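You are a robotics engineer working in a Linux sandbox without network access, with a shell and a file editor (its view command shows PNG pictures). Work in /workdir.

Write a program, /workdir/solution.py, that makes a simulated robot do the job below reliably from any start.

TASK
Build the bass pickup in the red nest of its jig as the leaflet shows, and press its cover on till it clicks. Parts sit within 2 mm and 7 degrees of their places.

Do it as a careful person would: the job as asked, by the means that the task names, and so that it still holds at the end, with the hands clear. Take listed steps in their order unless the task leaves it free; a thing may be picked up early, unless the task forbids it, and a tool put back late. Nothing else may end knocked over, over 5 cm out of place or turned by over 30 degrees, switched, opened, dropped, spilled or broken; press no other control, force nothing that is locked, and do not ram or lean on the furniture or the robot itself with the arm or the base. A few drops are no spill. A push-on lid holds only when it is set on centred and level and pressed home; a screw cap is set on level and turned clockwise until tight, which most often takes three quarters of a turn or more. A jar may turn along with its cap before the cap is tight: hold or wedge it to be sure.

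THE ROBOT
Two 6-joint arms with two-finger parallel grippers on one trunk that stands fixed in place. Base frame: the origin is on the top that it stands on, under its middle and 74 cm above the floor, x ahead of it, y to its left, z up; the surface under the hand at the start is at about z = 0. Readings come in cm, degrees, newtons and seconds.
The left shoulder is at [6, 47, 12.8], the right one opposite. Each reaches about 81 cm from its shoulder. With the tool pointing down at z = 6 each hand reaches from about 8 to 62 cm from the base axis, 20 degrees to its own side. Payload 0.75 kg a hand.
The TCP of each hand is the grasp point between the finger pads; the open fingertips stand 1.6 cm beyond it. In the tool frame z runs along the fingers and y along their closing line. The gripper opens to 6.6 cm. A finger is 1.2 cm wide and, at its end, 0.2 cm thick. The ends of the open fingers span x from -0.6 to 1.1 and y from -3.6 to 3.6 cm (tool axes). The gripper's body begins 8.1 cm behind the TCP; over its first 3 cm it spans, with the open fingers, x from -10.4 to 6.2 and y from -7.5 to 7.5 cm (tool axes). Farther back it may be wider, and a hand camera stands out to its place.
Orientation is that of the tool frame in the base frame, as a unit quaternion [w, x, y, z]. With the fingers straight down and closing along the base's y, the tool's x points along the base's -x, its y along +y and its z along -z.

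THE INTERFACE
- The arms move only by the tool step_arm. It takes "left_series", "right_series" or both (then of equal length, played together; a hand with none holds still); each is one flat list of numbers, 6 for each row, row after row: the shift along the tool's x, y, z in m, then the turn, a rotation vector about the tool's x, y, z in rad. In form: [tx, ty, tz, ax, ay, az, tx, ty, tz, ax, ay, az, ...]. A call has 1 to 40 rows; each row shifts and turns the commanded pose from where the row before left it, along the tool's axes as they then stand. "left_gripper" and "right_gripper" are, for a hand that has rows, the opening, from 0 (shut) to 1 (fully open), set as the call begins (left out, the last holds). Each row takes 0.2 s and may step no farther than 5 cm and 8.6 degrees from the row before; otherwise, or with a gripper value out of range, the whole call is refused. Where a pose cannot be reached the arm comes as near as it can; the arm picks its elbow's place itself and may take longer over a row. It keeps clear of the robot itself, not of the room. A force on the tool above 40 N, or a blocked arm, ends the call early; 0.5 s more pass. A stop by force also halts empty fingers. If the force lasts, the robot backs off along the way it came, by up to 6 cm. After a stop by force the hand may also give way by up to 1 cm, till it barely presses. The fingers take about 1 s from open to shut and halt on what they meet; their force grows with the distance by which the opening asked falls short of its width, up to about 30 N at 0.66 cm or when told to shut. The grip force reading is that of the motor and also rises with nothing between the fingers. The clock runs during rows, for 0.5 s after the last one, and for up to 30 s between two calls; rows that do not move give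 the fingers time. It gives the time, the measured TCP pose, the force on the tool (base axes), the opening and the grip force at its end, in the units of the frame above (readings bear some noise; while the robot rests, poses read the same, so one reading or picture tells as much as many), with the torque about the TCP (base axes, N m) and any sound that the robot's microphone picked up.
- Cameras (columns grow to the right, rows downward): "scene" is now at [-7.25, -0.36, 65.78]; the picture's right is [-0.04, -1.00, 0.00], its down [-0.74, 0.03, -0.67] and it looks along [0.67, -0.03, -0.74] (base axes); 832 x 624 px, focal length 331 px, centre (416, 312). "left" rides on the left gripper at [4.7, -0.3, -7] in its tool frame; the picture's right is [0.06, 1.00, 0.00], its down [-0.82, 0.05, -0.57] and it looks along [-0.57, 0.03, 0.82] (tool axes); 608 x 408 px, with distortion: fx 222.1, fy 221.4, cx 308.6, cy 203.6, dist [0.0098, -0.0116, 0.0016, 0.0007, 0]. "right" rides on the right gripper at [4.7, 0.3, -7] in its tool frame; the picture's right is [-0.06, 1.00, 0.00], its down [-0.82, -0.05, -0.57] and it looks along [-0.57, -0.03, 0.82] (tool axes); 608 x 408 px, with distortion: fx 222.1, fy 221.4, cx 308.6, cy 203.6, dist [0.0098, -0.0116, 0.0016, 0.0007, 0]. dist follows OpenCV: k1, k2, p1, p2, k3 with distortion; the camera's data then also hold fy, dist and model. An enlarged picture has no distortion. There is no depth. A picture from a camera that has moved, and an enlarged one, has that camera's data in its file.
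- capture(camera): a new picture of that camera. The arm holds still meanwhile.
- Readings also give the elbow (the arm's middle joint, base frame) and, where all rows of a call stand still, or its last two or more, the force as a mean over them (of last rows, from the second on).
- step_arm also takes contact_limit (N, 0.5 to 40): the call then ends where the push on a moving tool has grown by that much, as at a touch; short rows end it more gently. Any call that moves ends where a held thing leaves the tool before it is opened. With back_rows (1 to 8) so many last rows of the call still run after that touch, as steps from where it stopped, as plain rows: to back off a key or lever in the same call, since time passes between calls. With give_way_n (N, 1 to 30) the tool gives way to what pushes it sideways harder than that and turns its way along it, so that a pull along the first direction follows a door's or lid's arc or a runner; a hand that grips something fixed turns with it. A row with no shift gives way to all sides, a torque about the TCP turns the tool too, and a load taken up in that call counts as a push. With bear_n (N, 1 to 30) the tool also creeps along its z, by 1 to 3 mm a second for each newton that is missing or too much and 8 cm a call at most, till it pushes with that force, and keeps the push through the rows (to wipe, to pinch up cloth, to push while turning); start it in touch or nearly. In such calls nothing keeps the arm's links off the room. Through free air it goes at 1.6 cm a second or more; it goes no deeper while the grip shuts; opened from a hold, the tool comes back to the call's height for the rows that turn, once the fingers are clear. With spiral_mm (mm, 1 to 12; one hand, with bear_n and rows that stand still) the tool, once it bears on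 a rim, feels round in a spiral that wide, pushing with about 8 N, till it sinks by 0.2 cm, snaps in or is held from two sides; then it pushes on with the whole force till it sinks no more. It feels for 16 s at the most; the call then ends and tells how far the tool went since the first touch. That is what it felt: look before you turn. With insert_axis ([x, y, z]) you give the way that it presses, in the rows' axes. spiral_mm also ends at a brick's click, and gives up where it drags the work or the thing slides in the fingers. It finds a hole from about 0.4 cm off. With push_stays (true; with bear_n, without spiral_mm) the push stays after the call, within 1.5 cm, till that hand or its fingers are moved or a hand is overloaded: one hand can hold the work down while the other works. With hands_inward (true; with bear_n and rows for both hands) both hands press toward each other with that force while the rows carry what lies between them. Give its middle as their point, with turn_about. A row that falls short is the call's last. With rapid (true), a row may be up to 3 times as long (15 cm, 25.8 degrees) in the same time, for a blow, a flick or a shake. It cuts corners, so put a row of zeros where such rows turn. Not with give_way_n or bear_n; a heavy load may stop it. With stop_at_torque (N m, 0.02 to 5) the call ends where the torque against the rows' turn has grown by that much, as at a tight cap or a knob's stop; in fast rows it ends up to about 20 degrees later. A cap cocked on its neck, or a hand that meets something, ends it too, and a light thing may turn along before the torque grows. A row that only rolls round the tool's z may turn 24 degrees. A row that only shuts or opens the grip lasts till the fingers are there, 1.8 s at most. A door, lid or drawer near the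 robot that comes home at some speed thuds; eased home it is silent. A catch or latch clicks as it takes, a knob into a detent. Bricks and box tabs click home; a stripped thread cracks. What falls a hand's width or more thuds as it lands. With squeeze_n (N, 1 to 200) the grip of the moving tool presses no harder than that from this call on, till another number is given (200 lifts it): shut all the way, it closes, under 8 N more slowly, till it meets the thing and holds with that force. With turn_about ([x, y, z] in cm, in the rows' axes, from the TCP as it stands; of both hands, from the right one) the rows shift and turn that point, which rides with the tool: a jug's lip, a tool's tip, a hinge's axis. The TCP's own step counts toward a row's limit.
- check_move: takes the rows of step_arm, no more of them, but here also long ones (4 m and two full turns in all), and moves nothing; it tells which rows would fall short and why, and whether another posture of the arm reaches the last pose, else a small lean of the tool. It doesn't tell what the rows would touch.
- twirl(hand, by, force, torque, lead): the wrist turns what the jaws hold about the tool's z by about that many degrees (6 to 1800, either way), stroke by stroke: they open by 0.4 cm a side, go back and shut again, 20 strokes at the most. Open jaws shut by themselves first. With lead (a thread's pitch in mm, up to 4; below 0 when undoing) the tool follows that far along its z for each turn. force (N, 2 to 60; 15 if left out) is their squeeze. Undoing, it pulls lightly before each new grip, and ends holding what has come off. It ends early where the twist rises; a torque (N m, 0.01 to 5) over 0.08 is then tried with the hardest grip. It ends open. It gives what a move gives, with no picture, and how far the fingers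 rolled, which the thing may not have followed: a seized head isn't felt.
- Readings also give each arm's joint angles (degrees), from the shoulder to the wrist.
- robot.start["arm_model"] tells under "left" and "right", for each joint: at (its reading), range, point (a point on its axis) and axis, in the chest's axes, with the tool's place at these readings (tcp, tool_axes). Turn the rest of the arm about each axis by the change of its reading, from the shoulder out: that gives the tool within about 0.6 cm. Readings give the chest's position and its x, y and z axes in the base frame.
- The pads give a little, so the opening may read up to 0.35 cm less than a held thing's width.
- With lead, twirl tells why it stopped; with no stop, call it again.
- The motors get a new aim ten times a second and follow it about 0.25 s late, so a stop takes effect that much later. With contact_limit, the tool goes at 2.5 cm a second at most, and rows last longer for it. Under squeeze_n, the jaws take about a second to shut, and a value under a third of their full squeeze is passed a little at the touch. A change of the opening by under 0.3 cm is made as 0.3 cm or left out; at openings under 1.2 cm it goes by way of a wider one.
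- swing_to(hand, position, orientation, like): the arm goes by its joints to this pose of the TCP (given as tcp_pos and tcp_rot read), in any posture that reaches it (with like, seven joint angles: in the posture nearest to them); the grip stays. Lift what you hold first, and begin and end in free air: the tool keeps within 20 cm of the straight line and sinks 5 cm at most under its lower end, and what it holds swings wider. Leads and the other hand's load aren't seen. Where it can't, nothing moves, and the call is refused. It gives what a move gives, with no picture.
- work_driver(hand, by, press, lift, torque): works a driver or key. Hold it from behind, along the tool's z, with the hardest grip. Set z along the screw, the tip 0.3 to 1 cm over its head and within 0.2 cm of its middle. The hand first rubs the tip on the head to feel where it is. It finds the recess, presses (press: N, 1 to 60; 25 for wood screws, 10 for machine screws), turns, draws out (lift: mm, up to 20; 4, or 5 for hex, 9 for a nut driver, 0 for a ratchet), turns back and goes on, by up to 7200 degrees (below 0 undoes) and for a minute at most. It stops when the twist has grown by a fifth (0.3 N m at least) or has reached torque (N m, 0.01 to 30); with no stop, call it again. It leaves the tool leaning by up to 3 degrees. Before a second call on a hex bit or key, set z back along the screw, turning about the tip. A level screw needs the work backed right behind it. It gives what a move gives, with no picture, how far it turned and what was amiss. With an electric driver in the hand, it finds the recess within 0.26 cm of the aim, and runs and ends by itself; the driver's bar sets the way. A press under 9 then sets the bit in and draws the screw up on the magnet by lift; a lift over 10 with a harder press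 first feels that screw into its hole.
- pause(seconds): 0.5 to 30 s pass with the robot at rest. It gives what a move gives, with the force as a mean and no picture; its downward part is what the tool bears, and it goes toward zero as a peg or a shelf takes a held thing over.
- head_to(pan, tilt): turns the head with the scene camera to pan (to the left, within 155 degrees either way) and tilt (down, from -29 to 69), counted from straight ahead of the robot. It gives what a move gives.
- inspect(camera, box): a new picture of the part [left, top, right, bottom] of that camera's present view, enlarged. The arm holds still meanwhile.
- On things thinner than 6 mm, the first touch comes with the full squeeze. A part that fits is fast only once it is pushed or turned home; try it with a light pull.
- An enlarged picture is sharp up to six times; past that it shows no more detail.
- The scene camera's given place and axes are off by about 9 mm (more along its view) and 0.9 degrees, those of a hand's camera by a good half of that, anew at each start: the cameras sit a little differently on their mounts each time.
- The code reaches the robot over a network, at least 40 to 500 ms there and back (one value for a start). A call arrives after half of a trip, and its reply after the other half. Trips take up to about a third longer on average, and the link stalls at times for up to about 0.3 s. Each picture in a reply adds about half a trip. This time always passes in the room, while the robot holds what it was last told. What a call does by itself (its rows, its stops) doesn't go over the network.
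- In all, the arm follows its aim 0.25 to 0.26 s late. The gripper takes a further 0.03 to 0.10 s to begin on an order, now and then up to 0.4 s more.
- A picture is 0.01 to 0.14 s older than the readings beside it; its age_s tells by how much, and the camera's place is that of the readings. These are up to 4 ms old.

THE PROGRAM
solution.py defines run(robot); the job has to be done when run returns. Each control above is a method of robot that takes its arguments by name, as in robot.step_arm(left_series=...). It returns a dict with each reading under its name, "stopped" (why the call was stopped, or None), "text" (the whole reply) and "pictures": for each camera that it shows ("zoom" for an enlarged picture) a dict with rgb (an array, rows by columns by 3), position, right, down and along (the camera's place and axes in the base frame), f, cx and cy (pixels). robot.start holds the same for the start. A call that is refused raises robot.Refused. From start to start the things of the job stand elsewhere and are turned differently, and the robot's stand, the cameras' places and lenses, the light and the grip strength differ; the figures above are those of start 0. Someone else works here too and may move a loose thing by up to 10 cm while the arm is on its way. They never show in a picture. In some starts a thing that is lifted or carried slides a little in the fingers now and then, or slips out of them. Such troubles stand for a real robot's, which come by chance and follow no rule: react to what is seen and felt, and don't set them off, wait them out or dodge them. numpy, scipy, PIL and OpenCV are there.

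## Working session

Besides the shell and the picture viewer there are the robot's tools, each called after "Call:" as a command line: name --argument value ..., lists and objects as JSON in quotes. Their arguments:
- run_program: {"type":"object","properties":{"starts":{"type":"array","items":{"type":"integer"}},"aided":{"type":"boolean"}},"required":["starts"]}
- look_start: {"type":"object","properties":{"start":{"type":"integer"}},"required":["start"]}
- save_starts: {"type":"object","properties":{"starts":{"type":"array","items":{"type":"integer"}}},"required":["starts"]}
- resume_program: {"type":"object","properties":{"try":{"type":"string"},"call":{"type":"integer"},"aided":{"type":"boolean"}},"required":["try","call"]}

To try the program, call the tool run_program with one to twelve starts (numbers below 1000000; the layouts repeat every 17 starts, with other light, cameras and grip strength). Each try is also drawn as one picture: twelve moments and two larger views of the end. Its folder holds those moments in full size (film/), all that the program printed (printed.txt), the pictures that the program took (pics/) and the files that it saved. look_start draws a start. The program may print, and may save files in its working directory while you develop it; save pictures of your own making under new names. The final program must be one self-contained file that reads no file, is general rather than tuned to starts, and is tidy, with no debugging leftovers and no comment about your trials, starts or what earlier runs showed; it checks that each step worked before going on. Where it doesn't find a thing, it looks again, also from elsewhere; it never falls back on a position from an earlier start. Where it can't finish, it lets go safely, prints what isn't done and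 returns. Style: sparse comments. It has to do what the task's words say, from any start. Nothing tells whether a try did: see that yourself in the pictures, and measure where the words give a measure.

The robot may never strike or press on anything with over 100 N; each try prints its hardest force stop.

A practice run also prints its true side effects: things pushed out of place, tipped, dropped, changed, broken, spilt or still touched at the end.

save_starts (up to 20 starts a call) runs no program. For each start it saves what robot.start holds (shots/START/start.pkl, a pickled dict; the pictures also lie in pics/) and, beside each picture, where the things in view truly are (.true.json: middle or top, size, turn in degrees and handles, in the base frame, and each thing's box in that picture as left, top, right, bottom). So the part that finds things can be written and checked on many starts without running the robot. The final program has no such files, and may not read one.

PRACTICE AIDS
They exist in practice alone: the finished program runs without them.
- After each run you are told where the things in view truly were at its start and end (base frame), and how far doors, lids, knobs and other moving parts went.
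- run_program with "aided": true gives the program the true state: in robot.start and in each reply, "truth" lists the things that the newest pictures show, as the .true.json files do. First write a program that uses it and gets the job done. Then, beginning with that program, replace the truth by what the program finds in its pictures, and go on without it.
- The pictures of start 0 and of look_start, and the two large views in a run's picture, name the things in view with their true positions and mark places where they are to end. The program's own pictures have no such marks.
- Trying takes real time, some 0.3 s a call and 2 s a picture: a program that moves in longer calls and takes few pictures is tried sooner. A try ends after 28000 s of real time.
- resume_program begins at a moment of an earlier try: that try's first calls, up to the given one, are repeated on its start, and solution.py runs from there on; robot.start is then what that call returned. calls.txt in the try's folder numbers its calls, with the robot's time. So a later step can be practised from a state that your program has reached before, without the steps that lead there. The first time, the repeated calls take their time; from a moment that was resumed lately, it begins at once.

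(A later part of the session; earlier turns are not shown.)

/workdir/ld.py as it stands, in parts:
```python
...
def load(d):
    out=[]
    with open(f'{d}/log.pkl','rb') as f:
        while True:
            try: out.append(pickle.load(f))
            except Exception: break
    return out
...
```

```bash
cd /workdir && cat src/h_survey.py src/dev.py src/e4.py ld.py geo.py sv.py
```

```text
# ---------------------------------------------------------------- the survey of the table

TABLE_X, TABLE_Y = (1.0, 68.0), (-48.0, 54.0)
LEAFLET_LEAN, CLUTTER_HEIGHT = 20 * DEG, 7.2
ON_SIDE, ON_FLANK = about_y(90 * DEG), rot([90 * DEG, 0, 0])


def postures(shape):
    """The ways in which a shape can lie on a level face, as its poses there."""
    turns = [np.eye(3)] + {POLE: [ON_SIDE], SPACER: [ON_FLANK], MAGNET: [ON_FLANK]}.get(shape, [])
    return [pose(UP * (np.abs(R) @ shape.size)[2] / 2 - R[:, 2] * shape.size[2] / 2, R) for R in turns]


def mosaic(tiles):
    """Joins enlarged pictures of one camera."""
    f = np.mean([t["f"] for t in tiles])
    low = np.min([np.array([-t["cx"], -t["cy"]]) * f / t["f"] for t in tiles], 0)
    high = np.max([(np.array(t["rgb"].shape[1::-1]) - [t["cx"], t["cy"]]) * f / t["f"] for t in tiles], 0)
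    size = tuple((high - low).astype(int))
    total = np.zeros((*size[::-1], 4), np.float32)
    for t in tiles:
        k = f / t["f"]
        place = np.c_[k * np.eye(2), (k - 1) / 2 - low - k * np.array([t["cx"], t["cy"]])]
        rows, columns = (np.minimum(np.arange(n), np.arange(n)[::-1]) for n in t["rgb"].shape[:2])
        layer = np.dstack([t["rgb"], np.ones(t["rgb"].shape[:2])]) * np.minimum.outer(rows, columns)[..., None]
        total += cv2.warpAffine(layer.astype(np.float32), place, size)
    return {"rgb": (total[..., :3] / np.maximum(total[..., 3:], 1e-3)).astype(np.uint8), "f": f,
            "cx": -low[0], "cy": -low[1]}


def disc(radius):
    return cv2.getStructuringElement(cv2.MORPH_ELLIPSE, (2 * int(radius) + 1,) * 2)


def peaks(score, least, apart, most):
    score = score.copy()
    for _ in range(most):
        cell = np.unravel_index(score.argmax(), score.shape)
        if score[cell] < least:
            return
        yield cell, score[cell]
        cv2.circle(score, (int(cell[1]), int(cell[0])), int(apart), -1, -1)


class Survey(View):
    """A wide view of the table. Each thing found is struck out of the maps of colours."""

    def __init__(self, picture, camera):
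        super().__init__(picture, camera)
        self.scale = self.f / norm(camera[:3, 3] - self.on_level(self.size / 2, 0))
        light = np.log(self.light - 32)
        warmth, level = light[..., 0] - light[..., 2], light.mean(2)
        middle = self.blot([np.array([[x, y, 0.0] for x in (8, 48) for y in (-30, 40)])])
        warmth -= np.median(warmth[middle])
        level -= np.median(level[middle])
        wood = ((np.abs(warmth) < 0.15) & (np.abs(level) < 0.3)).astype(np.float32)
        window = (int(14 * self.scale),) * 2
        warmth, level = (m - cv2.blur(m * wood, window) / (cv2.blur(wood, window) + 0.02) for m in (warmth, level))
        self.level = level
        self.grey = ramp(-warmth, 0.1, 0.22)
        self.pale = ramp(level, 0.18, 0.36)
        self.red = (warmth > 0.4) & (light[..., 1] - light[..., 2] < 0.45 * (light[..., 0] - light[..., 1]))
        self.marked = (np.abs(warmth) > 0.2) | (level > 0.33)
        self.open = np.ones(self.free.shape, bool)
        self.paper = np.zeros(self.free.shape, bool)

    def strike(self, shape, T):
        hulls = [carry(T, P) for P in shape.hull()]
        self.open &= ~self.blot(hulls, 2)
        self.marked &= ~self.blot(hulls, int(0.5 * self.scale))

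    def strike_big(self):
        """Strikes out what is too large to be a part: the leaflets and the robot."""
        table = self.blot([np.array([[x, y, 0.0] for x in TABLE_X for y in TABLE_Y])]) & self.free
        border = ~cv2.erode(table.astype(np.uint8), disc(3), borderValue=0).astype(bool)
        solid = cv2.morphologyEx(((self.grey > 0.5) & self.open & table).astype(np.uint8), cv2.MORPH_OPEN, disc(self.scale))
        for contour in cv2.findContours(solid, cv2.RETR_EXTERNAL, cv2.CHAIN_APPROX_SIMPLE)[0]:
            region = cv2.fillConvexPoly(np.zeros_like(solid), cv2.convexHull(contour), 1)
            if region.sum() > (8 if border[region > 0].any() else 200) * self.scale ** 2:
                region = cv2.dilate(region, disc(4)) > 0
                self.open &= ~region
                if np.median(self.level[region]) > 0:
                    self.paper |= region
        self.open &= ~border
        self.marked &= ~self.paper

    def strike_long(self):
        """Strikes out pale wood that is too long to be a spacer."""
        pale = cv2.morphologyEx(((self.pale > 0.5) & self.open).astype(np.uint8), cv2.MORPH_OPEN, disc(2))
        for contour in cv2.findContours(pale, cv2.RETR_EXTERNAL, cv2.CHAIN_APPROX_SIMPLE)[0]:
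            sides = cv2.minAreaRect(self.on_level(contour[:, 0], 1.0)[:, :2].astype(np.float32))[1]
            if max(sides) > 13:
                region = cv2.drawContours(np.zeros_like(pale), [contour], 0, 1, -1)
                self.open &= cv2.dilate(region, disc(0.3 * self.scale)) == 0

    def from_above(self, image, z, cell):
        x, y = np.meshgrid(np.arange(*TABLE_X, cell), np.arange(*TABLE_Y, cell), indexing="ij")
        uv = self.project(np.dstack([x, y, np.full(x.shape, z)]))
        return self.sample((image * self.open).astype(np.float32), uv) * self.shows(uv)

    def patches(self, shape, colour, most):
        """Level poses at which a patch of the colour has the shape's plan."""
        cell = float(np.clip(shape.size[1] / 8, 0.125, 0.3))
        above = self.from_above(colour, 0.75 * shape.solids[0][1], cell)
        axis = np.arange(-(count := int(norm(shape.size[:2]) / 2 / cell) + 6), count + 1) * cell
        grid = np.stack(np.meshgrid(axis, axis, indexing="ij"), -1)
        yaws, scores = np.arange(0, np.pi, 5 * DEG), []
        for yaw in yaws:
            d = np.min([outline.distance(grid @ about_z(yaw)[:2, :2]) for outline, _ in shape.solids], 0)
            inside, ring = d < 0, (d > 0.2) & (d < 0.8)
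            scores.append(cv2.filter2D(above, -1, inside / inside.sum() - ring / ring.sum()))
        best = np.argmax(scores, 0)
        return [(flat(TABLE_X[0] + i * cell, TABLE_Y[0] + j * cell, 0, yaws[best[i, j]]), score)
                for (i, j), score in peaks(np.max(scores, 0), 0.3, 0.4 * shape.size[0] / cell, most)]

    def jig(self):
        red = cv2.morphologyEx(self.red.astype(np.uint8), cv2.MORPH_OPEN, disc(1))
        red = cv2.dilate(red, disc(1.5 * self.scale))
        fits = []
        for contour in cv2.findContours(red, cv2.RETR_EXTERNAL, cv2.CHAIN_APPROX_SIMPLE)[0]:
            corners = self.on_level(contour[:, 0], NEST_FLOOR)[:, :2].astype(np.float32)
            (x, y), sides, angle = cv2.minAreaRect(corners)
            if 11 < max(sides) < 17 and 7 < min(sides) < 12:
                guess = flat(x, y, 0, (angle + 90 * (sides[0] < sides[1])) * DEG)
                fits.append(locate(self, [(JIG, HERE)], guess, spread(0.5, 1.0, 1.0, 3)))
        return max(fits, key=lambda fit: fit.score, default=None)

    def parts(self, shape, count, others, least):
        """The best matches of a shape, count at the most."""
        found = []
        if shape is SPACER:
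            self.strike_long()
        for guess, colour in self.patches(shape, self.pale if shape in (COVER, SPACER) else self.grey, 4 * count):
            if sum(rank > 1.1 for rank, _ in found) >= count and colour < 0.6:
                break
            near = neighbours(others, guess, shape.size[0] / 2 + 2)
            fits = [locate(self, [(shape, HERE)], guess @ U, spread(0.3, 0.2, 0.5, 3), near) for U in postures(shape)]
            fit = max(fits, key=lambda fit: fit.merit + 0.06 * (fit is fits[0]))
            if fit.score < 0.72 and colour > 0.6:
                leaning = locate(self, [(shape, HERE)], lifted(guess, 0.4), spread(0.4, 0.3, 6, 4), near)
                fit = leaning if leaning.merit > fit.merit + 0.08 else fit
            if fit.score > least + 0.18 * (shape is SPACER):
                found.append((fit.score + 0.5 * colour, fit))
        fits = [fit for rank, fit in sorted(found, key=lambda item: -item[0])[:count] if rank > least + 0.4]
        for fit in fits:
            self.strike(shape, fit.T)
        return fits

    def pole_spots(self, others):
        """Specks of grey on the wood, and edges on the jig or the rack that are not theirs: pixel, floor, strength."""
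        specks = cv2.GaussianBlur(self.from_above(self.grey * ramp(self.level, -0.7, -0.4), 1.5, 0.125), (0, 0), 2.4)
        specks -= 2 * cv2.GaussianBlur(specks, (0, 0), 10)
        for (i, j), strength in peaks(specks, 0.2, 9, 16):
            yield self.project([TABLE_X[0] + i * 0.125, TABLE_Y[0] + j * 0.125, 1.5]), 0.0, strength
        for shape, T in others:
            if shape in (JIG, RACK):
                strange = self.blot([carry(T, shape.hull()[0])]).astype(np.uint8)
                for other, U in neighbours(others, T, 9):
                    for u, v in self.project(carry(U, other.P[visible(self, other, U)])).astype(int).tolist():
                        cv2.circle(strange, (u, v), int(0.2 * self.scale), 0, -1)
                energy = cv2.GaussianBlur(np.linalg.norm(self.grain(1), axis=2) * strange, (0, 0), 0.5 * self.scale)
                for (v, u), strength in peaks(energy, 0.17, 1.5 * self.scale, 4):
                    yield np.array([u, v]), shape.solids[0][1], min(strength + 0.1, 0.45)

    def poles(self, count, others, least):
        found = []
        for uv, floor, strength in self.pole_spots(others):
            x, y, _ = self.on_level(uv, floor + (1.2 if floor else POLE_HEIGHT))
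            near = neighbours(others, flat(x, y), 3)
            guesses = [flat(x, y, floor)]
            if not floor and any(shape is JIG for shape, _ in near):
                guesses.append(flat(*self.on_level(uv, PLATE_TOP + POLE_HEIGHT)[:2], PLATE_TOP))
            doubt = spread(0.45 if floor else 0.2, 0.06, 1, 1)
            fits = [locate(self, [(POLE, HERE)], T, doubt, near, 2) for T in guesses]
            if max(fit.score for fit in fits) < 0.62:
                fits += lying_poles(self, *self.on_level(uv, floor + 0.8)[:2], floor, 0.3, near)
            fits = [fit for fit in fits if supported(POLE, fit.T, near)]
            if fits:
                fit = max(fits, key=lambda fit: fit.merit - 0.06 * (lean_of(fit.T) > 1))
                found.append((fit.merit + 2 * strength, fit))
        kept = []
        for rank, fit in sorted(found, key=lambda item: -item[0]):
            apart = all(norm(middle_of(POLE, fit.T) - middle_of(POLE, other.T)) > 1.2 for other in kept)
            if rank > 0.2 + 2.4 * least and apart and len(kept) < count:
                kept.append(fit)
                self.strike(POLE, fit.T)
        return kept

    def crowded(self, P):
        """Which points may lie in the leaflets, or in things that have no model."""
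        def covered(mask, Q):
            u = np.clip(self.project(Q), 0, self.size - 1).astype(int)
            return mask[u[:, 1], u[:, 0]]

        foot = P * [1, 1, 0]
        behind = foot - np.outer(P[:, 2], [np.tan(LEAFLET_LEAN), 0, 0]) + [0.7, 0, 0]
        behind[:, 0] = np.minimum(behind[:, 0], TABLE_X[1] - 2)
        low = (P[:, 2] < CLUTTER_HEIGHT) & covered(self.marked, P) & covered(self.marked, foot)
        return low | covered(self.paper, behind)


def lying_poles(view, x, y, floor, doubt, others):
    away = np.arctan2(y - view.camera[1, 3], x - view.camera[0, 3])
    return [locate(view, [(POLE, HERE)], flat(x, y, floor, away + turn * DEG) @ postures(POLE)[1],
                   spread(doubt, 0.06, 1, 12), others, 2) for turn in range(105, 270, 30)]


def middle_of(shape, T):
    return carry(T, UP * shape.size[2] / 2)


def neighbours(placed, T, reach):
    return [(shape, U) for shape, U in placed if shape.distance(carry(inv(U), T[:3, 3])) < reach]


def supported(shape, T, others):
    """Whether a thing at T stands on the table or on one of the others, and in none of them."""
    middle = middle_of(shape, T)
    foot = middle - UP * (np.abs(T[2, :3]) @ shape.size) / 2
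    room = [other.distance(carry(inv(U), [middle, foot])) for other, U in others]
    return all(a > 0.2 and b > -0.25 for a, b in room) and min([foot[2]] + [b for _, b in room]) < 0.25

import pickle as _pickle, cv2 as _cv2
class Logged:
    """Development wrapper: records every call and picture."""
    def __init__(s, robot):
        s._r = robot; s.start = robot.start; s.Refused = robot.Refused; s.log = []; s.n = 0; s.tag = ''
        s._f = open('log.pkl', 'wb'); s._put('start', {}, robot.start)
    def _put(s, name, k, r):
        q = {a: b for a, b in r.items() if a != 'pictures'}; q['pictures'] = {}
        for c, p in r.get('pictures', {}).items():
            q['pictures'][c] = {a: b for a, b in p.items() if a != 'rgb'}
            q['pictures'][c]['file'] = f'p{s.n:04d}_{c}.jpg'
            _cv2.imwrite(f'p{s.n:04d}_{c}.jpg', p['rgb'][:, :, ::-1], [1, 97, _cv2.IMWRITE_JPEG_SAMPLING_FACTOR, _cv2.IMWRITE_JPEG_SAMPLING_FACTOR_444])
            p['n'] = s.n
        _pickle.dump((s.n, name, k, q, s.tag), s._f); s._f.flush(); s.n += 1
    def note(s, name, data):
        _pickle.dump((s.n, 'note', name, data, s.tag), s._f); s._f.flush()
    def __getattr__(s, name):
        def call(**k):
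            r = getattr(s._r, name)(**k); s._put(name, k, r); return r
        return call
def down(yaw,p): return pose(p,about_z(yaw*DEG)@np.diag([-1,1,-1.]))
class X:
    def __init__(s,robot,h):
        s.r=robot; s.h=h; s.K=Chain(robot.start['arm_model'][h],robot.start['chest position']); s.cmd=tool_reading(robot.start,h); s.q=s.K.inverse(s.cmd)
    def play(s,Ts,**k):
        rows=[]
        for T in Ts: rows+=rows_between(s.cmd,T); s.cmd=T
        for i in range(0,len(rows),40): r=s.r.step_arm(**{s.h+'_series':[float(x) for x in np.ravel(rows[i:i+40])]},**k)
        s.q=s.K.inverse(tool_reading(r,s.h)); s.last=r; return r
def survey(robot):
    robot.head_to(pan=0,tilt=60); p=robot.capture(camera='scene')['pictures']['scene']; f=p['f']
    for j in (-0.2,0.17):
        for i in (-0.52,-0.05,0.42):
            u,v=416+i*f,312+j*f; w=f*0.297
            robot.inspect(camera='scene',box=[max(0,int(u-w)),int(v-w*.75),min(832,int(u+w)),int(v+w*.75)])
def run(robot):
    robot=Logged(robot); A={h:X(robot,h) for h in ('left','right')}
    rng=np.random.default_rng(int(abs(robot.start['left_tcp_pos'][0])*100))
    A['left'].play([down(0,[28,50,24])]); A['right'].play([down(0,[22,-50,24])])
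    robot.tag='survey'; survey(robot)
    B=np.array([.2,1.1,.5,.3,.35,.25])*DEG; C=np.array([0,-.4,0,0,0,0])*DEG
    for h,sg in (('left',1),('right',-1)):
        a=A[h]; robot.tag='id'
        T=down(-90*sg,[34,3*sg,11]); a.play([T]*4)
        for i in range(60):
            s=rng.choice([-1,1],6); d=rng.uniform(-.12,.4,6)*DEG; n=[1,2,4][i%3]
            home=a.K.inverse(T); s=np.where(np.abs(a.q-home)>1*DEG,np.sign(home-a.q),s)
            q0=a.q.copy(); lead=q0+C+s*(B+d); rest=q0+C+s*np.maximum(d,0)
            a.play([a.K.forward(lead)]*(n+1)+[a.K.forward(rest)])
            robot.note('step',dict(h=h,q0=q0,lead=lead,s=s,n=n,q1=a.q.copy(),rest=rest))
            if i%20==19:
                r=robot.pause(seconds=5); q0=a.q; a.q=a.K.inverse(tool_reading(r,h)); robot.note('pause',dict(h=h,q0=q0,q1=a.q.copy()))
        robot.tag='swing'
        for k in range(2):
            T=down(-80*sg,[33-k,4*sg,12]); x,y,z,w=Rotation.from_matrix(T[:3,:3]).as_quat()
            try:
                r=robot.swing_to(hand=h,position=[float(v) for v in T[:3,3]],orientation=[w,x,y,z],like=a.last[h+'_joint angles']); a.cmd=T
                q=a.K.inverse(tool_reading(r,h)); robot.note('swing',dict(h=h,cmd=a.K.inverse(T),q1=q,text=r['text']))
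            except robot.Refused as e: print(e)
            for s in (1,-1):
                c=a.K.inverse(T)+s*2.5*DEG; a.play([a.K.forward(c)]*6); robot.note('edge',dict(h=h,cmd=c,q1=a.q.copy(),s=s))
        a.play([down(0,[25,50*sg,24])])
import pickle,cv2,numpy as np,glob
np.set_printoptions(precision=2,suppress=True,linewidth=200)
def load(d):
    out=[]
    with open(f'{d}/log.pkl','rb') as f:
        while True:
            try: out.append(pickle.load(f))
            except Exception: break
    return out
def pic(d,e):
    p=dict(list(e[3]['pictures'].values())[0]); p['rgb']=cv2.imread(f"{d}/{p['file']}")[:,:,::-1].copy(); p['n']=e[0]; return p
def show(name,ims,cols=2,scale=1.0):
    ims=[cv2.resize(i,None,fx=scale,fy=scale,interpolation=cv2.INTER_AREA) if scale!=1 else i for i in ims]
    h=max(i.shape[0] for i in ims); w=max(i.shape[1] for i in ims); rows=(len(ims)+cols-1)//cols
    W=np.zeros((h*rows,w*cols,3),np.uint8)
    for k,i in enumerate(ims):
        if i.ndim==2: i=np.dstack([i]*3)
        W[(k//cols)*h:(k//cols)*h+i.shape[0],(k%cols)*w:(k%cols)*w+i.shape[1]]=i
    cv2.imwrite(f'/workdir/v/{name}.png',W[:,:,::-1])
import glob as _g
exec(''.join(open(f).read() for f in sorted(_g.glob('/workdir/src/[a-z]_*.py'))))
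from ld import *
def cam_of(p): 
    R=np.c_[p['right'],p['down'],p['along']]; U,_,V=np.linalg.svd(R); return pose(p['position'],U@V)
def draw(view,pieces,T,others=(),up=1.0,im=None,col=(0,255,0),r=12):
    if im is None: im=cv2.resize(view.rgb,None,fx=up,fy=up,interpolation=cv2.INTER_CUBIC)
    P,_,_=in_sight(view,pieces,T,others)
    for u in (view.project(carry(T,P))+0.5)*up-0.5:
        cv2.circle(im,(int(round(u[0]*16)),int(round(u[1]*16))),r,col,-1,cv2.LINE_AA,4)
    return im
import geo,sys,time,json
from geo import *
RUNS=['004_start17','004_start1','004_start2','007_start4','004_start5','007_start8','007_start10','004_start16']
def tiles_of(r):
    d='runs/'+r; L=load(d); E=[e for e in L if e[1]=='inspect' and e[2]['camera']=='scene'][:6]
    s=int(r.split('start')[1])%17
    truth=json.load(open(sorted(glob.glob(f'shots/{s}/pics/*scene*.true.json'))[0]))['things']
    return [pic(d,e) for e in E],truth
if __name__=='__main__':
    if len(sys.argv)>1: geo.LOG=lambda *a:print('   ',*[np.round(x,2) if not isinstance(x,str) else x for x in a])
    for r in [RUNS[int(k)] for k in sys.argv[1:]] or RUNS:
        T,truth=tiles_of(r); t0=time.time(); S=Survey(mosaic(T),cam_of(T[0])); j=S.jig()
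        S.camera=flat(*j.T[:2,3],0,yaw_of(j.T))@inv(j.T)@S.camera; J=flat(*j.T[:2,3],0,yaw_of(j.T))
        S.strike(JIG,J); S.strike_big(); placed=[(JIG,J)]; out=[]
        for shape,n in ((RACK,1),(BASE,1),(COVER,1),(COIL,2),(REST,1),(MAGNET,1),(SPACER,2)):
            for f in S.parts(shape,n,placed,0.5): placed.append((shape,f.T)); out.append((shape,f))
        t1=time.time()
        for f in S.poles(10,placed,0.5): placed.append((POLE,f.T)); out.append((POLE,f))
        o=[]
        for s,f in out:
            c=[t for t in truth if s.name.split()[-1] in t['name']]
            e=min([norm(middle_of(s,f.T)[:2]-t['centre'][:2]) for t in c],default=0)
            o.append(f"{s.name[:3]} {f.score:.2f}"+(f" T{np.degrees(lean_of(f.T)):.0f}" if lean_of(f.T)>.04 else '')+(f" z{f.T[2,3]:.1f}" if f.T[2,3]>.6 else '')+(f" BAD{middle_of(s,f.T).round(0)}" if e>3 else ''))
        print(r,f'{t1-t0:.0f}+{time.time()-t1:.0f}s jig {j.score:.2f} n={len(out)}',' | '.join(o))
        im=S.rgb.copy(); im[S.paper]=im[S.paper]*0.7; im[S.marked,2]=255
        for s,U in placed: draw(S,[(s,HERE)],U,im=im,r=10)
        cv2.imwrite(f'v/sv_{r}.png',im[:,:,::-1])
```

View /workdir/start0/pics/000_scene.png

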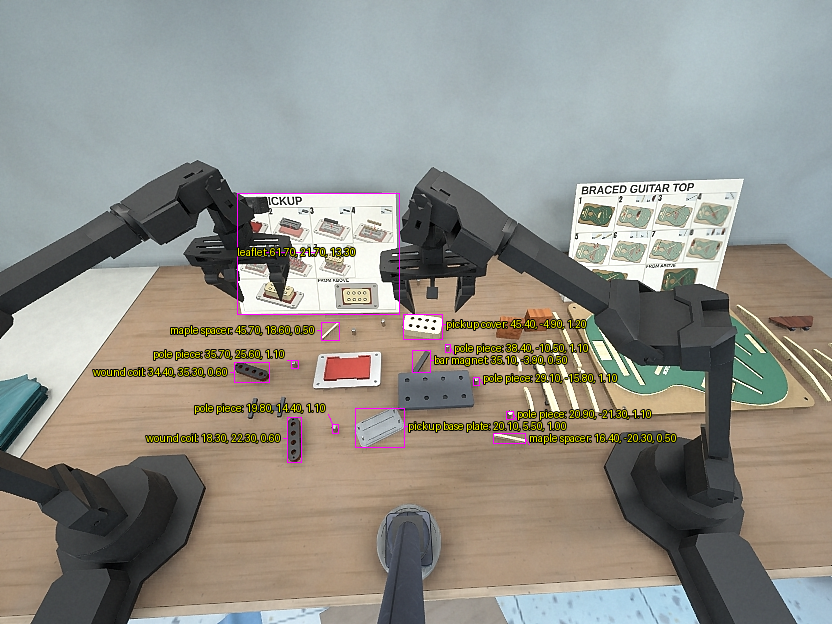

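```bash
cd /workdir && ls v | head -80; cat src/e3.py; cat t9.py | head -80; python3 -c "
import json,glob
t=json.load(open(sorted(glob.glob('shots/0/pics/*scene*.true.json'))[0]))
for x in t['things']: print(x)
"
```

```text
a.png
b.png
m0.png
m1.png
m2.png
plot.png
sv_004_start1.png
sv_004_start16.png
sv_004_start17.png
sv_004_start2.png
sv_004_start5.png
sv_007_start10.png
sv_007_start4.png
sv_007_start8.png
def run(robot):
    robot=Logged(robot); A={'left':A0(robot,'left'),'right':A0(robot,'right')}
    rng=np.random.default_rng(int(abs(robot.start['left_tcp_pos'][0])*100))
    park={'left':down(0,[28,50,24]),'right':down(0,[22,-50,24])}
    for h in A: A[h].go(park[h])
    robot.head_to(pan=0,tilt=60); r=robot.capture(camera='scene'); p=r['pictures']['scene']
    rgb=p['rgb'].astype(int); m=(rgb[...,0]>rgb[...,1]*1.9)&(rgb[...,0]>rgb[...,2]*1.9)&(rgb[...,1]<rgb[...,2]*1.35)&(rgb[...,0]>100)
    n,lab,st,cen=_cv2.connectedComponentsWithStats(m.astype(np.uint8)); k=1+st[1:,4].argmax(); u,v=cen[k]
    d=p['along']+p['right']*(u-416)/p['f']+p['down']*(v-312)/p['f']; J=p['position']+d*(1.4-p['position'][2])/d[2]
    robot.tag='scene'
    def zs(P,w):
        u,v=proj(p,P)[0]; robot.inspect(camera='scene',box=[int(u-w),int(v-w*.75),int(u+w),int(v+w*.75)])
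    zs(J,70); K=J+[-7,-21.5,0]; zs(K,90)
    T=[('jig',J),('rack',K)]+[(t['name'].split()[-1],np.array(t['centre'])) for t in r['truth'] if t['name'] in('pickup base plate','pickup cover','wound coil') and t['tilt']==0]
    for h,sg in (('left',1),('right',-1)):
        a=A[h]; robot.tag='fingers'
        a.go(down(0,[22,30*sg,14]))
        for g in (0.5,0.15,1):
            a.go(a.cmd,grip=g,still=6); robot.inspect(camera=h,box=[194,130,424,284])
        for name,P in T:
            dxy=P[:2]-[6,47*sg]; dist=np.linalg.norm(dxy); az=np.degrees(np.arctan2(dxy[1],dxy[0]))
            if dist>64 or P[0]>45 or np.linalg.norm(P[:2])<16: continue
            for i in range(9 if name in('jig','rack') else 4):
                yaw=az+rng.uniform(-130,130); hh=rng.uniform(8,15) if name in('jig','rack') else rng.uniform(7,10)
                out=max(0,(dist-54)*3)+(rng.uniform(-10,20) if i%3==2 else 0)
                if dist>54: out=max(out,(dist-54)*3)
                M=down(yaw,P); ax=np.array([np.sin(np.radians(az)),-np.cos(np.radians(az)),0])
                M[:3,:3]=Rot.from_rotvec(ax*np.radians(out)).as_matrix()@M[:3,:3]
                M[:3,3]=P-M[:3,:3]@np.array([0.5,0,hh])
                if M[2,3]<8: M[2,3]=8
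                robot.tag=name
                mid=down(az,(M[:3,3]+a.cmd[:3,3])/2+[0,0,2])
                a.go(mid,M,still=3)
                robot.inspect(camera=h,box=[124,0,484,242])
        a.go(down(0,[22,30*sg,20]),park[h])
from sv import *
ims=[]
for r,P in (('004_start2',[(38,4,1),(23,-14,.5),(31,-8,1)]),('007_start4',[(31.6,7.3,1)]),('004_start16',[(35,6,1),(28,30,0)]),('004_start5',[(28,6,0),(28,-34,0)]),('007_start10',[(41.5,-12.4,0),(22,-12,0)]),('004_start17',[(62,-4.6,0)]),('004_start1',[(38,10,0)])):
    T,_=tiles_of(r); m=mosaic(T); v=View(m,cam_of(T[0]))
    for p in P:
        u=v.project(np.array(p,float)).astype(int); ims.append(cv2.resize(m['rgb'][max(u[1]-75,0):u[1]+75,u[0]-100:u[0]+100],None,fx=2.2,fy=2.2,interpolation=cv2.INTER_CUBIC))
show('a',ims,4)
{'name': 'pickup base plate', 'centre': [20.1, 5.5, 1.0], 'size': [9.5, 5.3, 1.9], 'yaw': -66.0, 'tilt': 0, 'foot_top_z': [0.0, 1.9], 'box': [355, 408, 404, 447]}
{'name': 'bar magnet', 'centre': [35.1, -3.9, 0.5], 'size': [6.6, 1.2, 0.9], 'yaw': -31.0, 'tilt': 0, 'foot_top_z': [0.0, 0.9], 'box': [412, 350, 430, 372]}
{'name': 'maple spacer', 'centre': [45.7, 18.6, 0.5], 'size': [6.0, 0.5, 0.9], 'yaw': 144.0, 'tilt': 0, 'foot_top_z': [0.0, 0.9], 'box': [321, 322, 339, 340]}
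{'name': 'wound coil', 'centre': [18.3, 22.3, 0.6], 'size': [8.8, 2.3, 1.2], 'yaw': -168.0, 'tilt': 0, 'foot_top_z': [0.0, 1.2], 'box': [287, 417, 301, 462]}
{'name': 'maple spacer', 'centre': [16.4, -20.3, 0.5], 'size': [6.0, 0.5, 0.9], 'yaw': 75.0, 'tilt': 0, 'foot_top_z': [0.0, 0.9], 'box': [493, 433, 525, 443]}
{'name': 'wound coil', 'centre': [34.4, 35.3, 0.6], 'size': [8.8, 2.3, 1.2], 'yaw': -112.0, 'tilt': 0, 'foot_top_z': [0.0, 1.2], 'box': [234, 362, 269, 382]}
{'name': 'pole piece', 'centre': [47.1, 5.1, 1.1], 'size': [1.0, 0.9, 2.1], 'yaw': -54.0, 'tilt': 0, 'foot_top_z': [0.0, 2.1]}
{'name': 'pole piece', 'centre': [20.9, -21.3, 1.1], 'size': [1.0, 0.9, 2.1], 'yaw': 67.0, 'tilt': 0, 'foot_top_z': [0.0, 2.1], 'box': [506, 411, 513, 419]}
{'name': 'pole piece', 'centre': [38.4, -10.5, 1.1], 'size': [1.0, 0.9, 2.1], 'yaw': -39.0, 'tilt': 0, 'foot_top_z': [0.0, 2.1], 'box': [445, 344, 450, 352]}
{'name': 'pole piece', 'centre': [29.1, -15.8, 1.1], 'size': [1.0, 0.9, 2.1], 'yaw': -160.0, 'tilt': 0, 'foot_top_z': [0.0, 2.1], 'box': [473, 377, 479, 385]}
{'name': 'pole piece', 'centre': [35.7, 25.6, 1.1], 'size': [1.0, 0.9, 2.1], 'yaw': -94.0, 'tilt': 0, 'foot_top_z': [0.0, 2.1], 'box': [291, 360, 298, 368]}
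{'name': 'pole piece', 'centre': [62.0, -4.6, 1.1], 'size': [1.0, 0.9, 2.1], 'yaw': 9.0, 'tilt': 0, 'foot_top_z': [0.0, 2.1]}
{'name': 'pole piece', 'centre': [44.7, 12.5, 1.1], 'size': [1.0, 0.9, 2.1], 'yaw': -43.0, 'tilt': 0, 'foot_top_z': [0.0, 2.1]}
{'name': 'pole piece', 'centre': [19.8, 14.4, 1.1], 'size': [1.0, 0.9, 2.1], 'yaw': 159.0, 'tilt': 0, 'foot_top_z': [0.0, 2.1], 'box': [332, 424, 338, 433]}
{'name': 'pickup cover', 'centre': [45.4, -4.9, 1.2], 'size': [9.5, 5.3, 2.3], 'yaw': -103.0, 'tilt': 0, 'foot_top_z': [0.0, 2.3], 'box': [403, 314, 442, 339]}
{'name': 'leaflet', 'centre': [61.7, 21.7, 13.3], 'size': [42.0, 19.3, 26.5], 'yaw': -92.0, 'tilt': 0, 'foot_top_z': [0.0, 26.5], 'box': [237, 193, 399, 314]}
```

View /workdir/v/sv_004_start1.png

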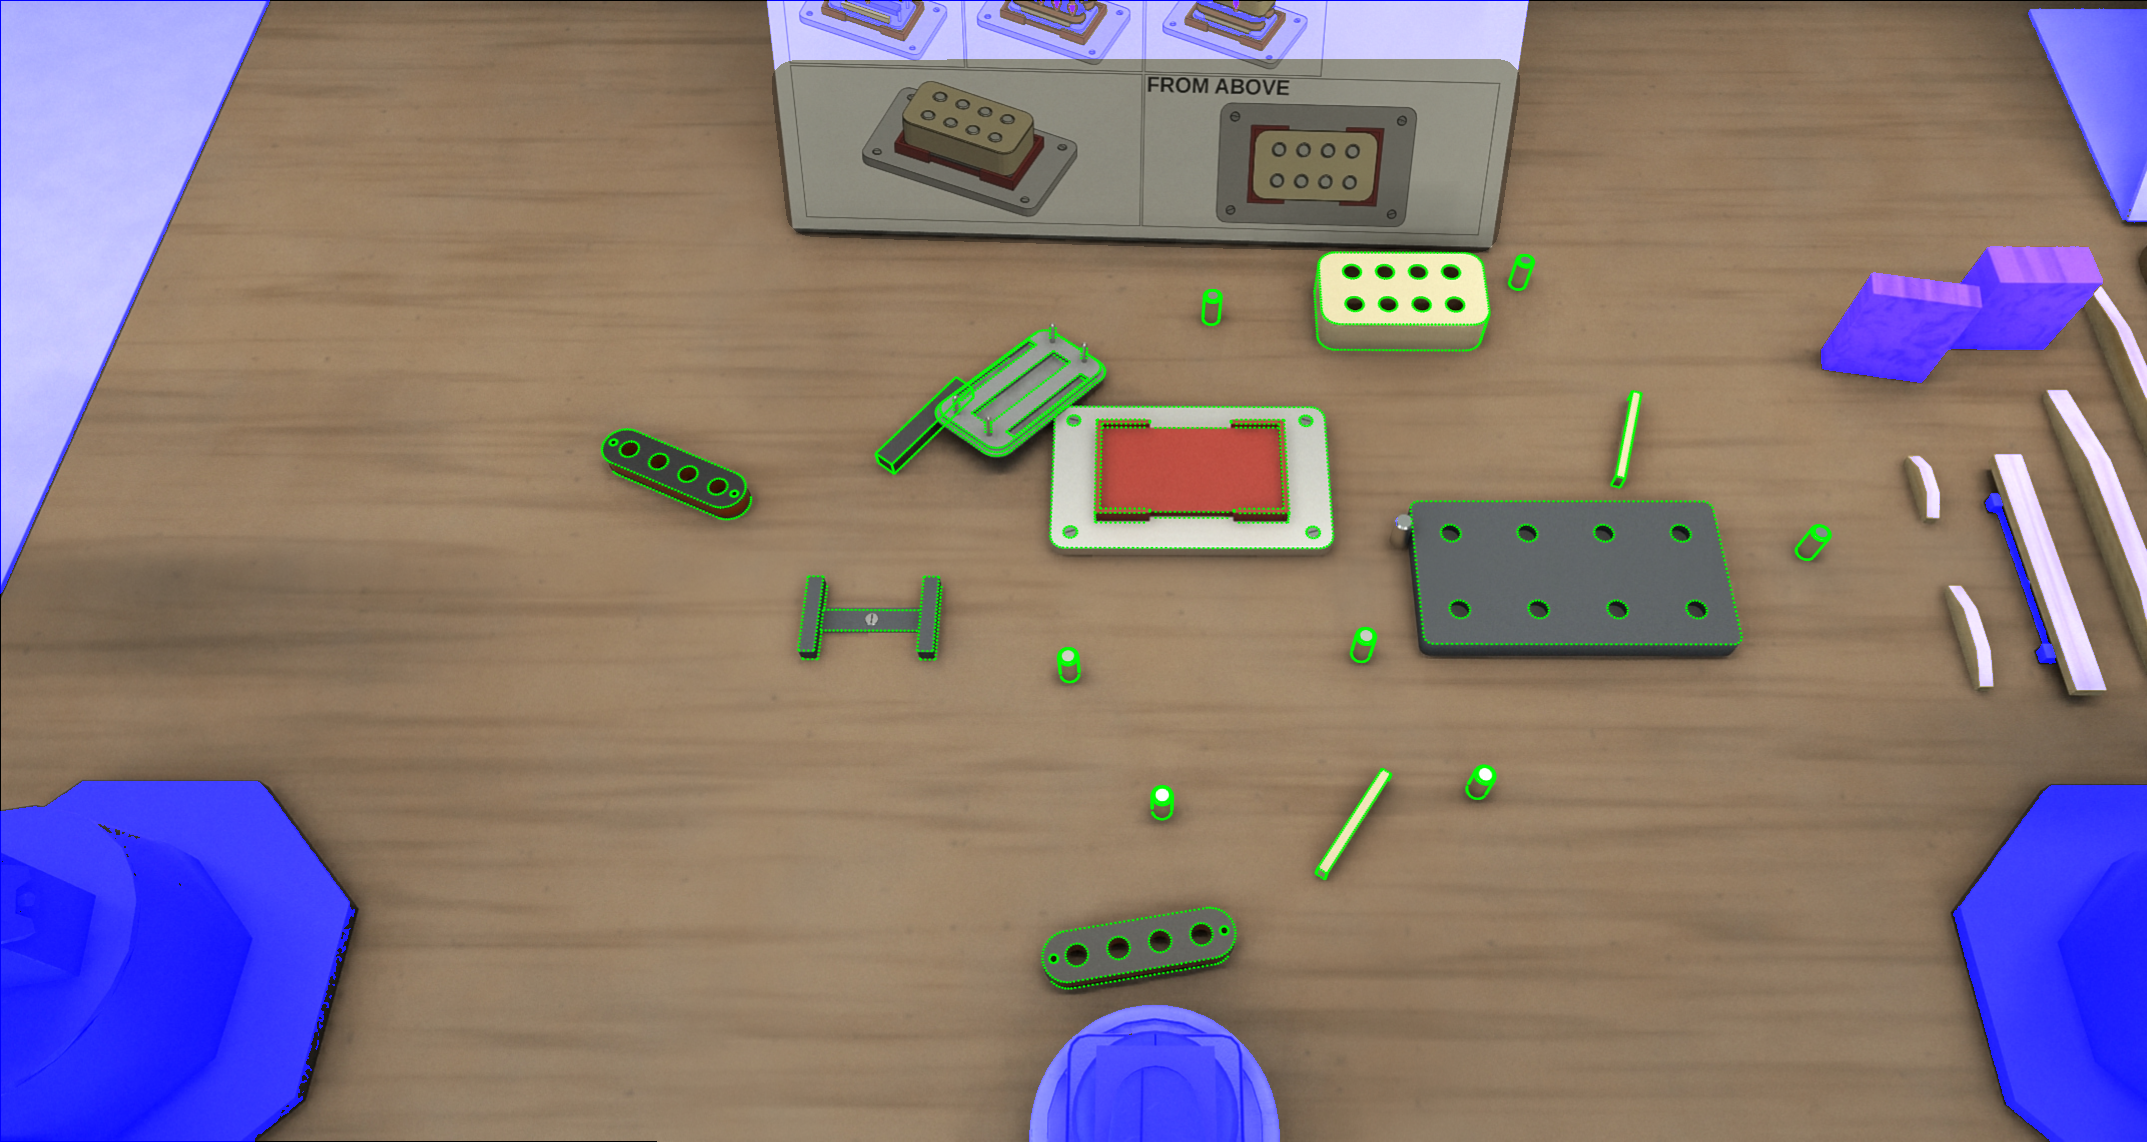

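```bash
cd /workdir && ls runs/* | head -60; ls runs/005_start0 | head; python3 -c "
from ld import *
L=load('runs/005_start0')
for e in L:
    if e[1]=='inspect': print(e[0],e[2],e[4])
" | head -40
```

```text
runs/002_start0:
calls.txt
film
film.png
my_base_zoom.png
my_coil_zoom.png
my_cover_zoom.png
my_jig_zoom.png
my_leaf1_zoom.png
my_leaf2_zoom.png
my_leaf3_zoom.png
my_leaf4_zoom.png
my_leaf_zoom.png
pics
printed.txt
solution.py

runs/003_start0:
calls.txt
film
film.png
log.pkl
pics
printed.txt
solution.py

runs/004_start1:
calls.txt
film
film.png
log.pkl
p0000_left.jpg
p0000_right.jpg
p0000_scene.jpg
p0004_scene.jpg
p0005_zoom.jpg
p0006_zoom.jpg
p0007_zoom.jpg
p0008_zoom.jpg
p0009_zoom.jpg
p0010_zoom.jpg
pics
printed.txt
solution.py

runs/004_start16:
calls.txt
film
film.png
log.pkl
p0000_left.jpg
p0000_right.jpg
p0000_scene.jpg
p0004_scene.jpg
p0005_zoom.jpg
p0006_zoom.jpg
p0007_zoom.jpg
p0008_zoom.jpg
p0009_zoom.jpg
p0010_zoom.jpg
calls.txt
film
film.png
log.pkl
p0000_left.jpg
p0000_right.jpg
p0000_scene.jpg
p0003_zoom.jpg
p0004_left.jpg
p0006_zoom.jpg
3 {'camera': 'left', 'box': [124, 0, 484, 270]} jig
6 {'camera': 'left', 'box': [124, 0, 484, 270]} jig
8 {'camera': 'left', 'box': [124, 0, 484, 270]} jig
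10 {'camera': 'left', 'box': [124, 0, 484, 270]} jig
12 {'camera': 'left', 'box': [124, 0, 484, 270]} jig
14 {'camera': 'left', 'box': [124, 0, 484, 270]} jig
16 {'camera': 'left', 'box': [124, 0, 484, 270]} jig
18 {'camera': 'left', 'box': [124, 0, 484, 270]} jig
20 {'camera': 'left', 'box': [124, 0, 484, 270]} jig
22 {'camera': 'left', 'box': [124, 0, 484, 270]} jig
24 {'camera': 'left', 'box': [124, 0, 484, 270]} jig
26 {'camera': 'left', 'box': [124, 0, 484, 270]} jig
28 {'camera': 'left', 'box': [124, 0, 484, 270]} jig
30 {'camera': 'left', 'box': [124, 0, 484, 270]} jig
32 {'camera': 'left', 'box': [124, 0, 484, 270]} jig
34 {'camera': 'left', 'box': [124, 0, 484, 270]} jig
36 {'camera': 'left', 'box': [124, 0, 484, 270]} jig
38 {'camera': 'left', 'box': [124, 0, 484, 270]} base
40 {'camera': 'left', 'box': [124, 0, 484, 270]} base
42 {'camera': 'left', 'box': [124, 0, 484, 270]} base
44 {'camera': 'left', 'box': [124, 0, 484, 270]} base
46 {'camera': 'left', 'box': [124, 0, 484, 270]} base
48 {'camera': 'left', 'box': [124, 0, 484, 270]} coil
50 {'camera': 'left', 'box': [124, 0, 484, 270]} coil
52 {'camera': 'left', 'box': [124, 0, 484, 270]} coil
54 {'camera': 'left', 'box': [124, 0, 484, 270]} coil
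56 {'camera': 'left', 'box': [124, 0, 484, 270]} coil
58 {'camera': 'left', 'box': [244, 60, 364, 150]} pole
60 {'camera': 'left', 'box': [244, 80, 364, 170]} pole
62 {'camera': 'left', 'box': [124, 0, 484, 270]} spacer
64 {'camera': 'left', 'box': [124, 0, 484, 270]} spacer
66 {'camera': 'left', 'box': [124, 0, 484, 270]} spacer
69 {'camera': 'left', 'box': [184, 120, 434, 308]} fingers
72 {'camera': 'left', 'box': [184, 120, 434, 308]} fingers
75 {'camera': 'left', 'box': [184, 120, 434, 308]} fingers
78 {'camera': 'left', 'box': [184, 120, 434, 308]} fingers
81 {'camera': 'left', 'box': [184, 120, 434, 308]} fingers
85 {'camera': 'right', 'box': [124, 0, 484, 270]} rack
87 {'camera': 'right', 'box': [124, 0, 484, 270]} rack
89 {'camera': 'right', 'box': [124, 0, 484, 270]} magnet
```

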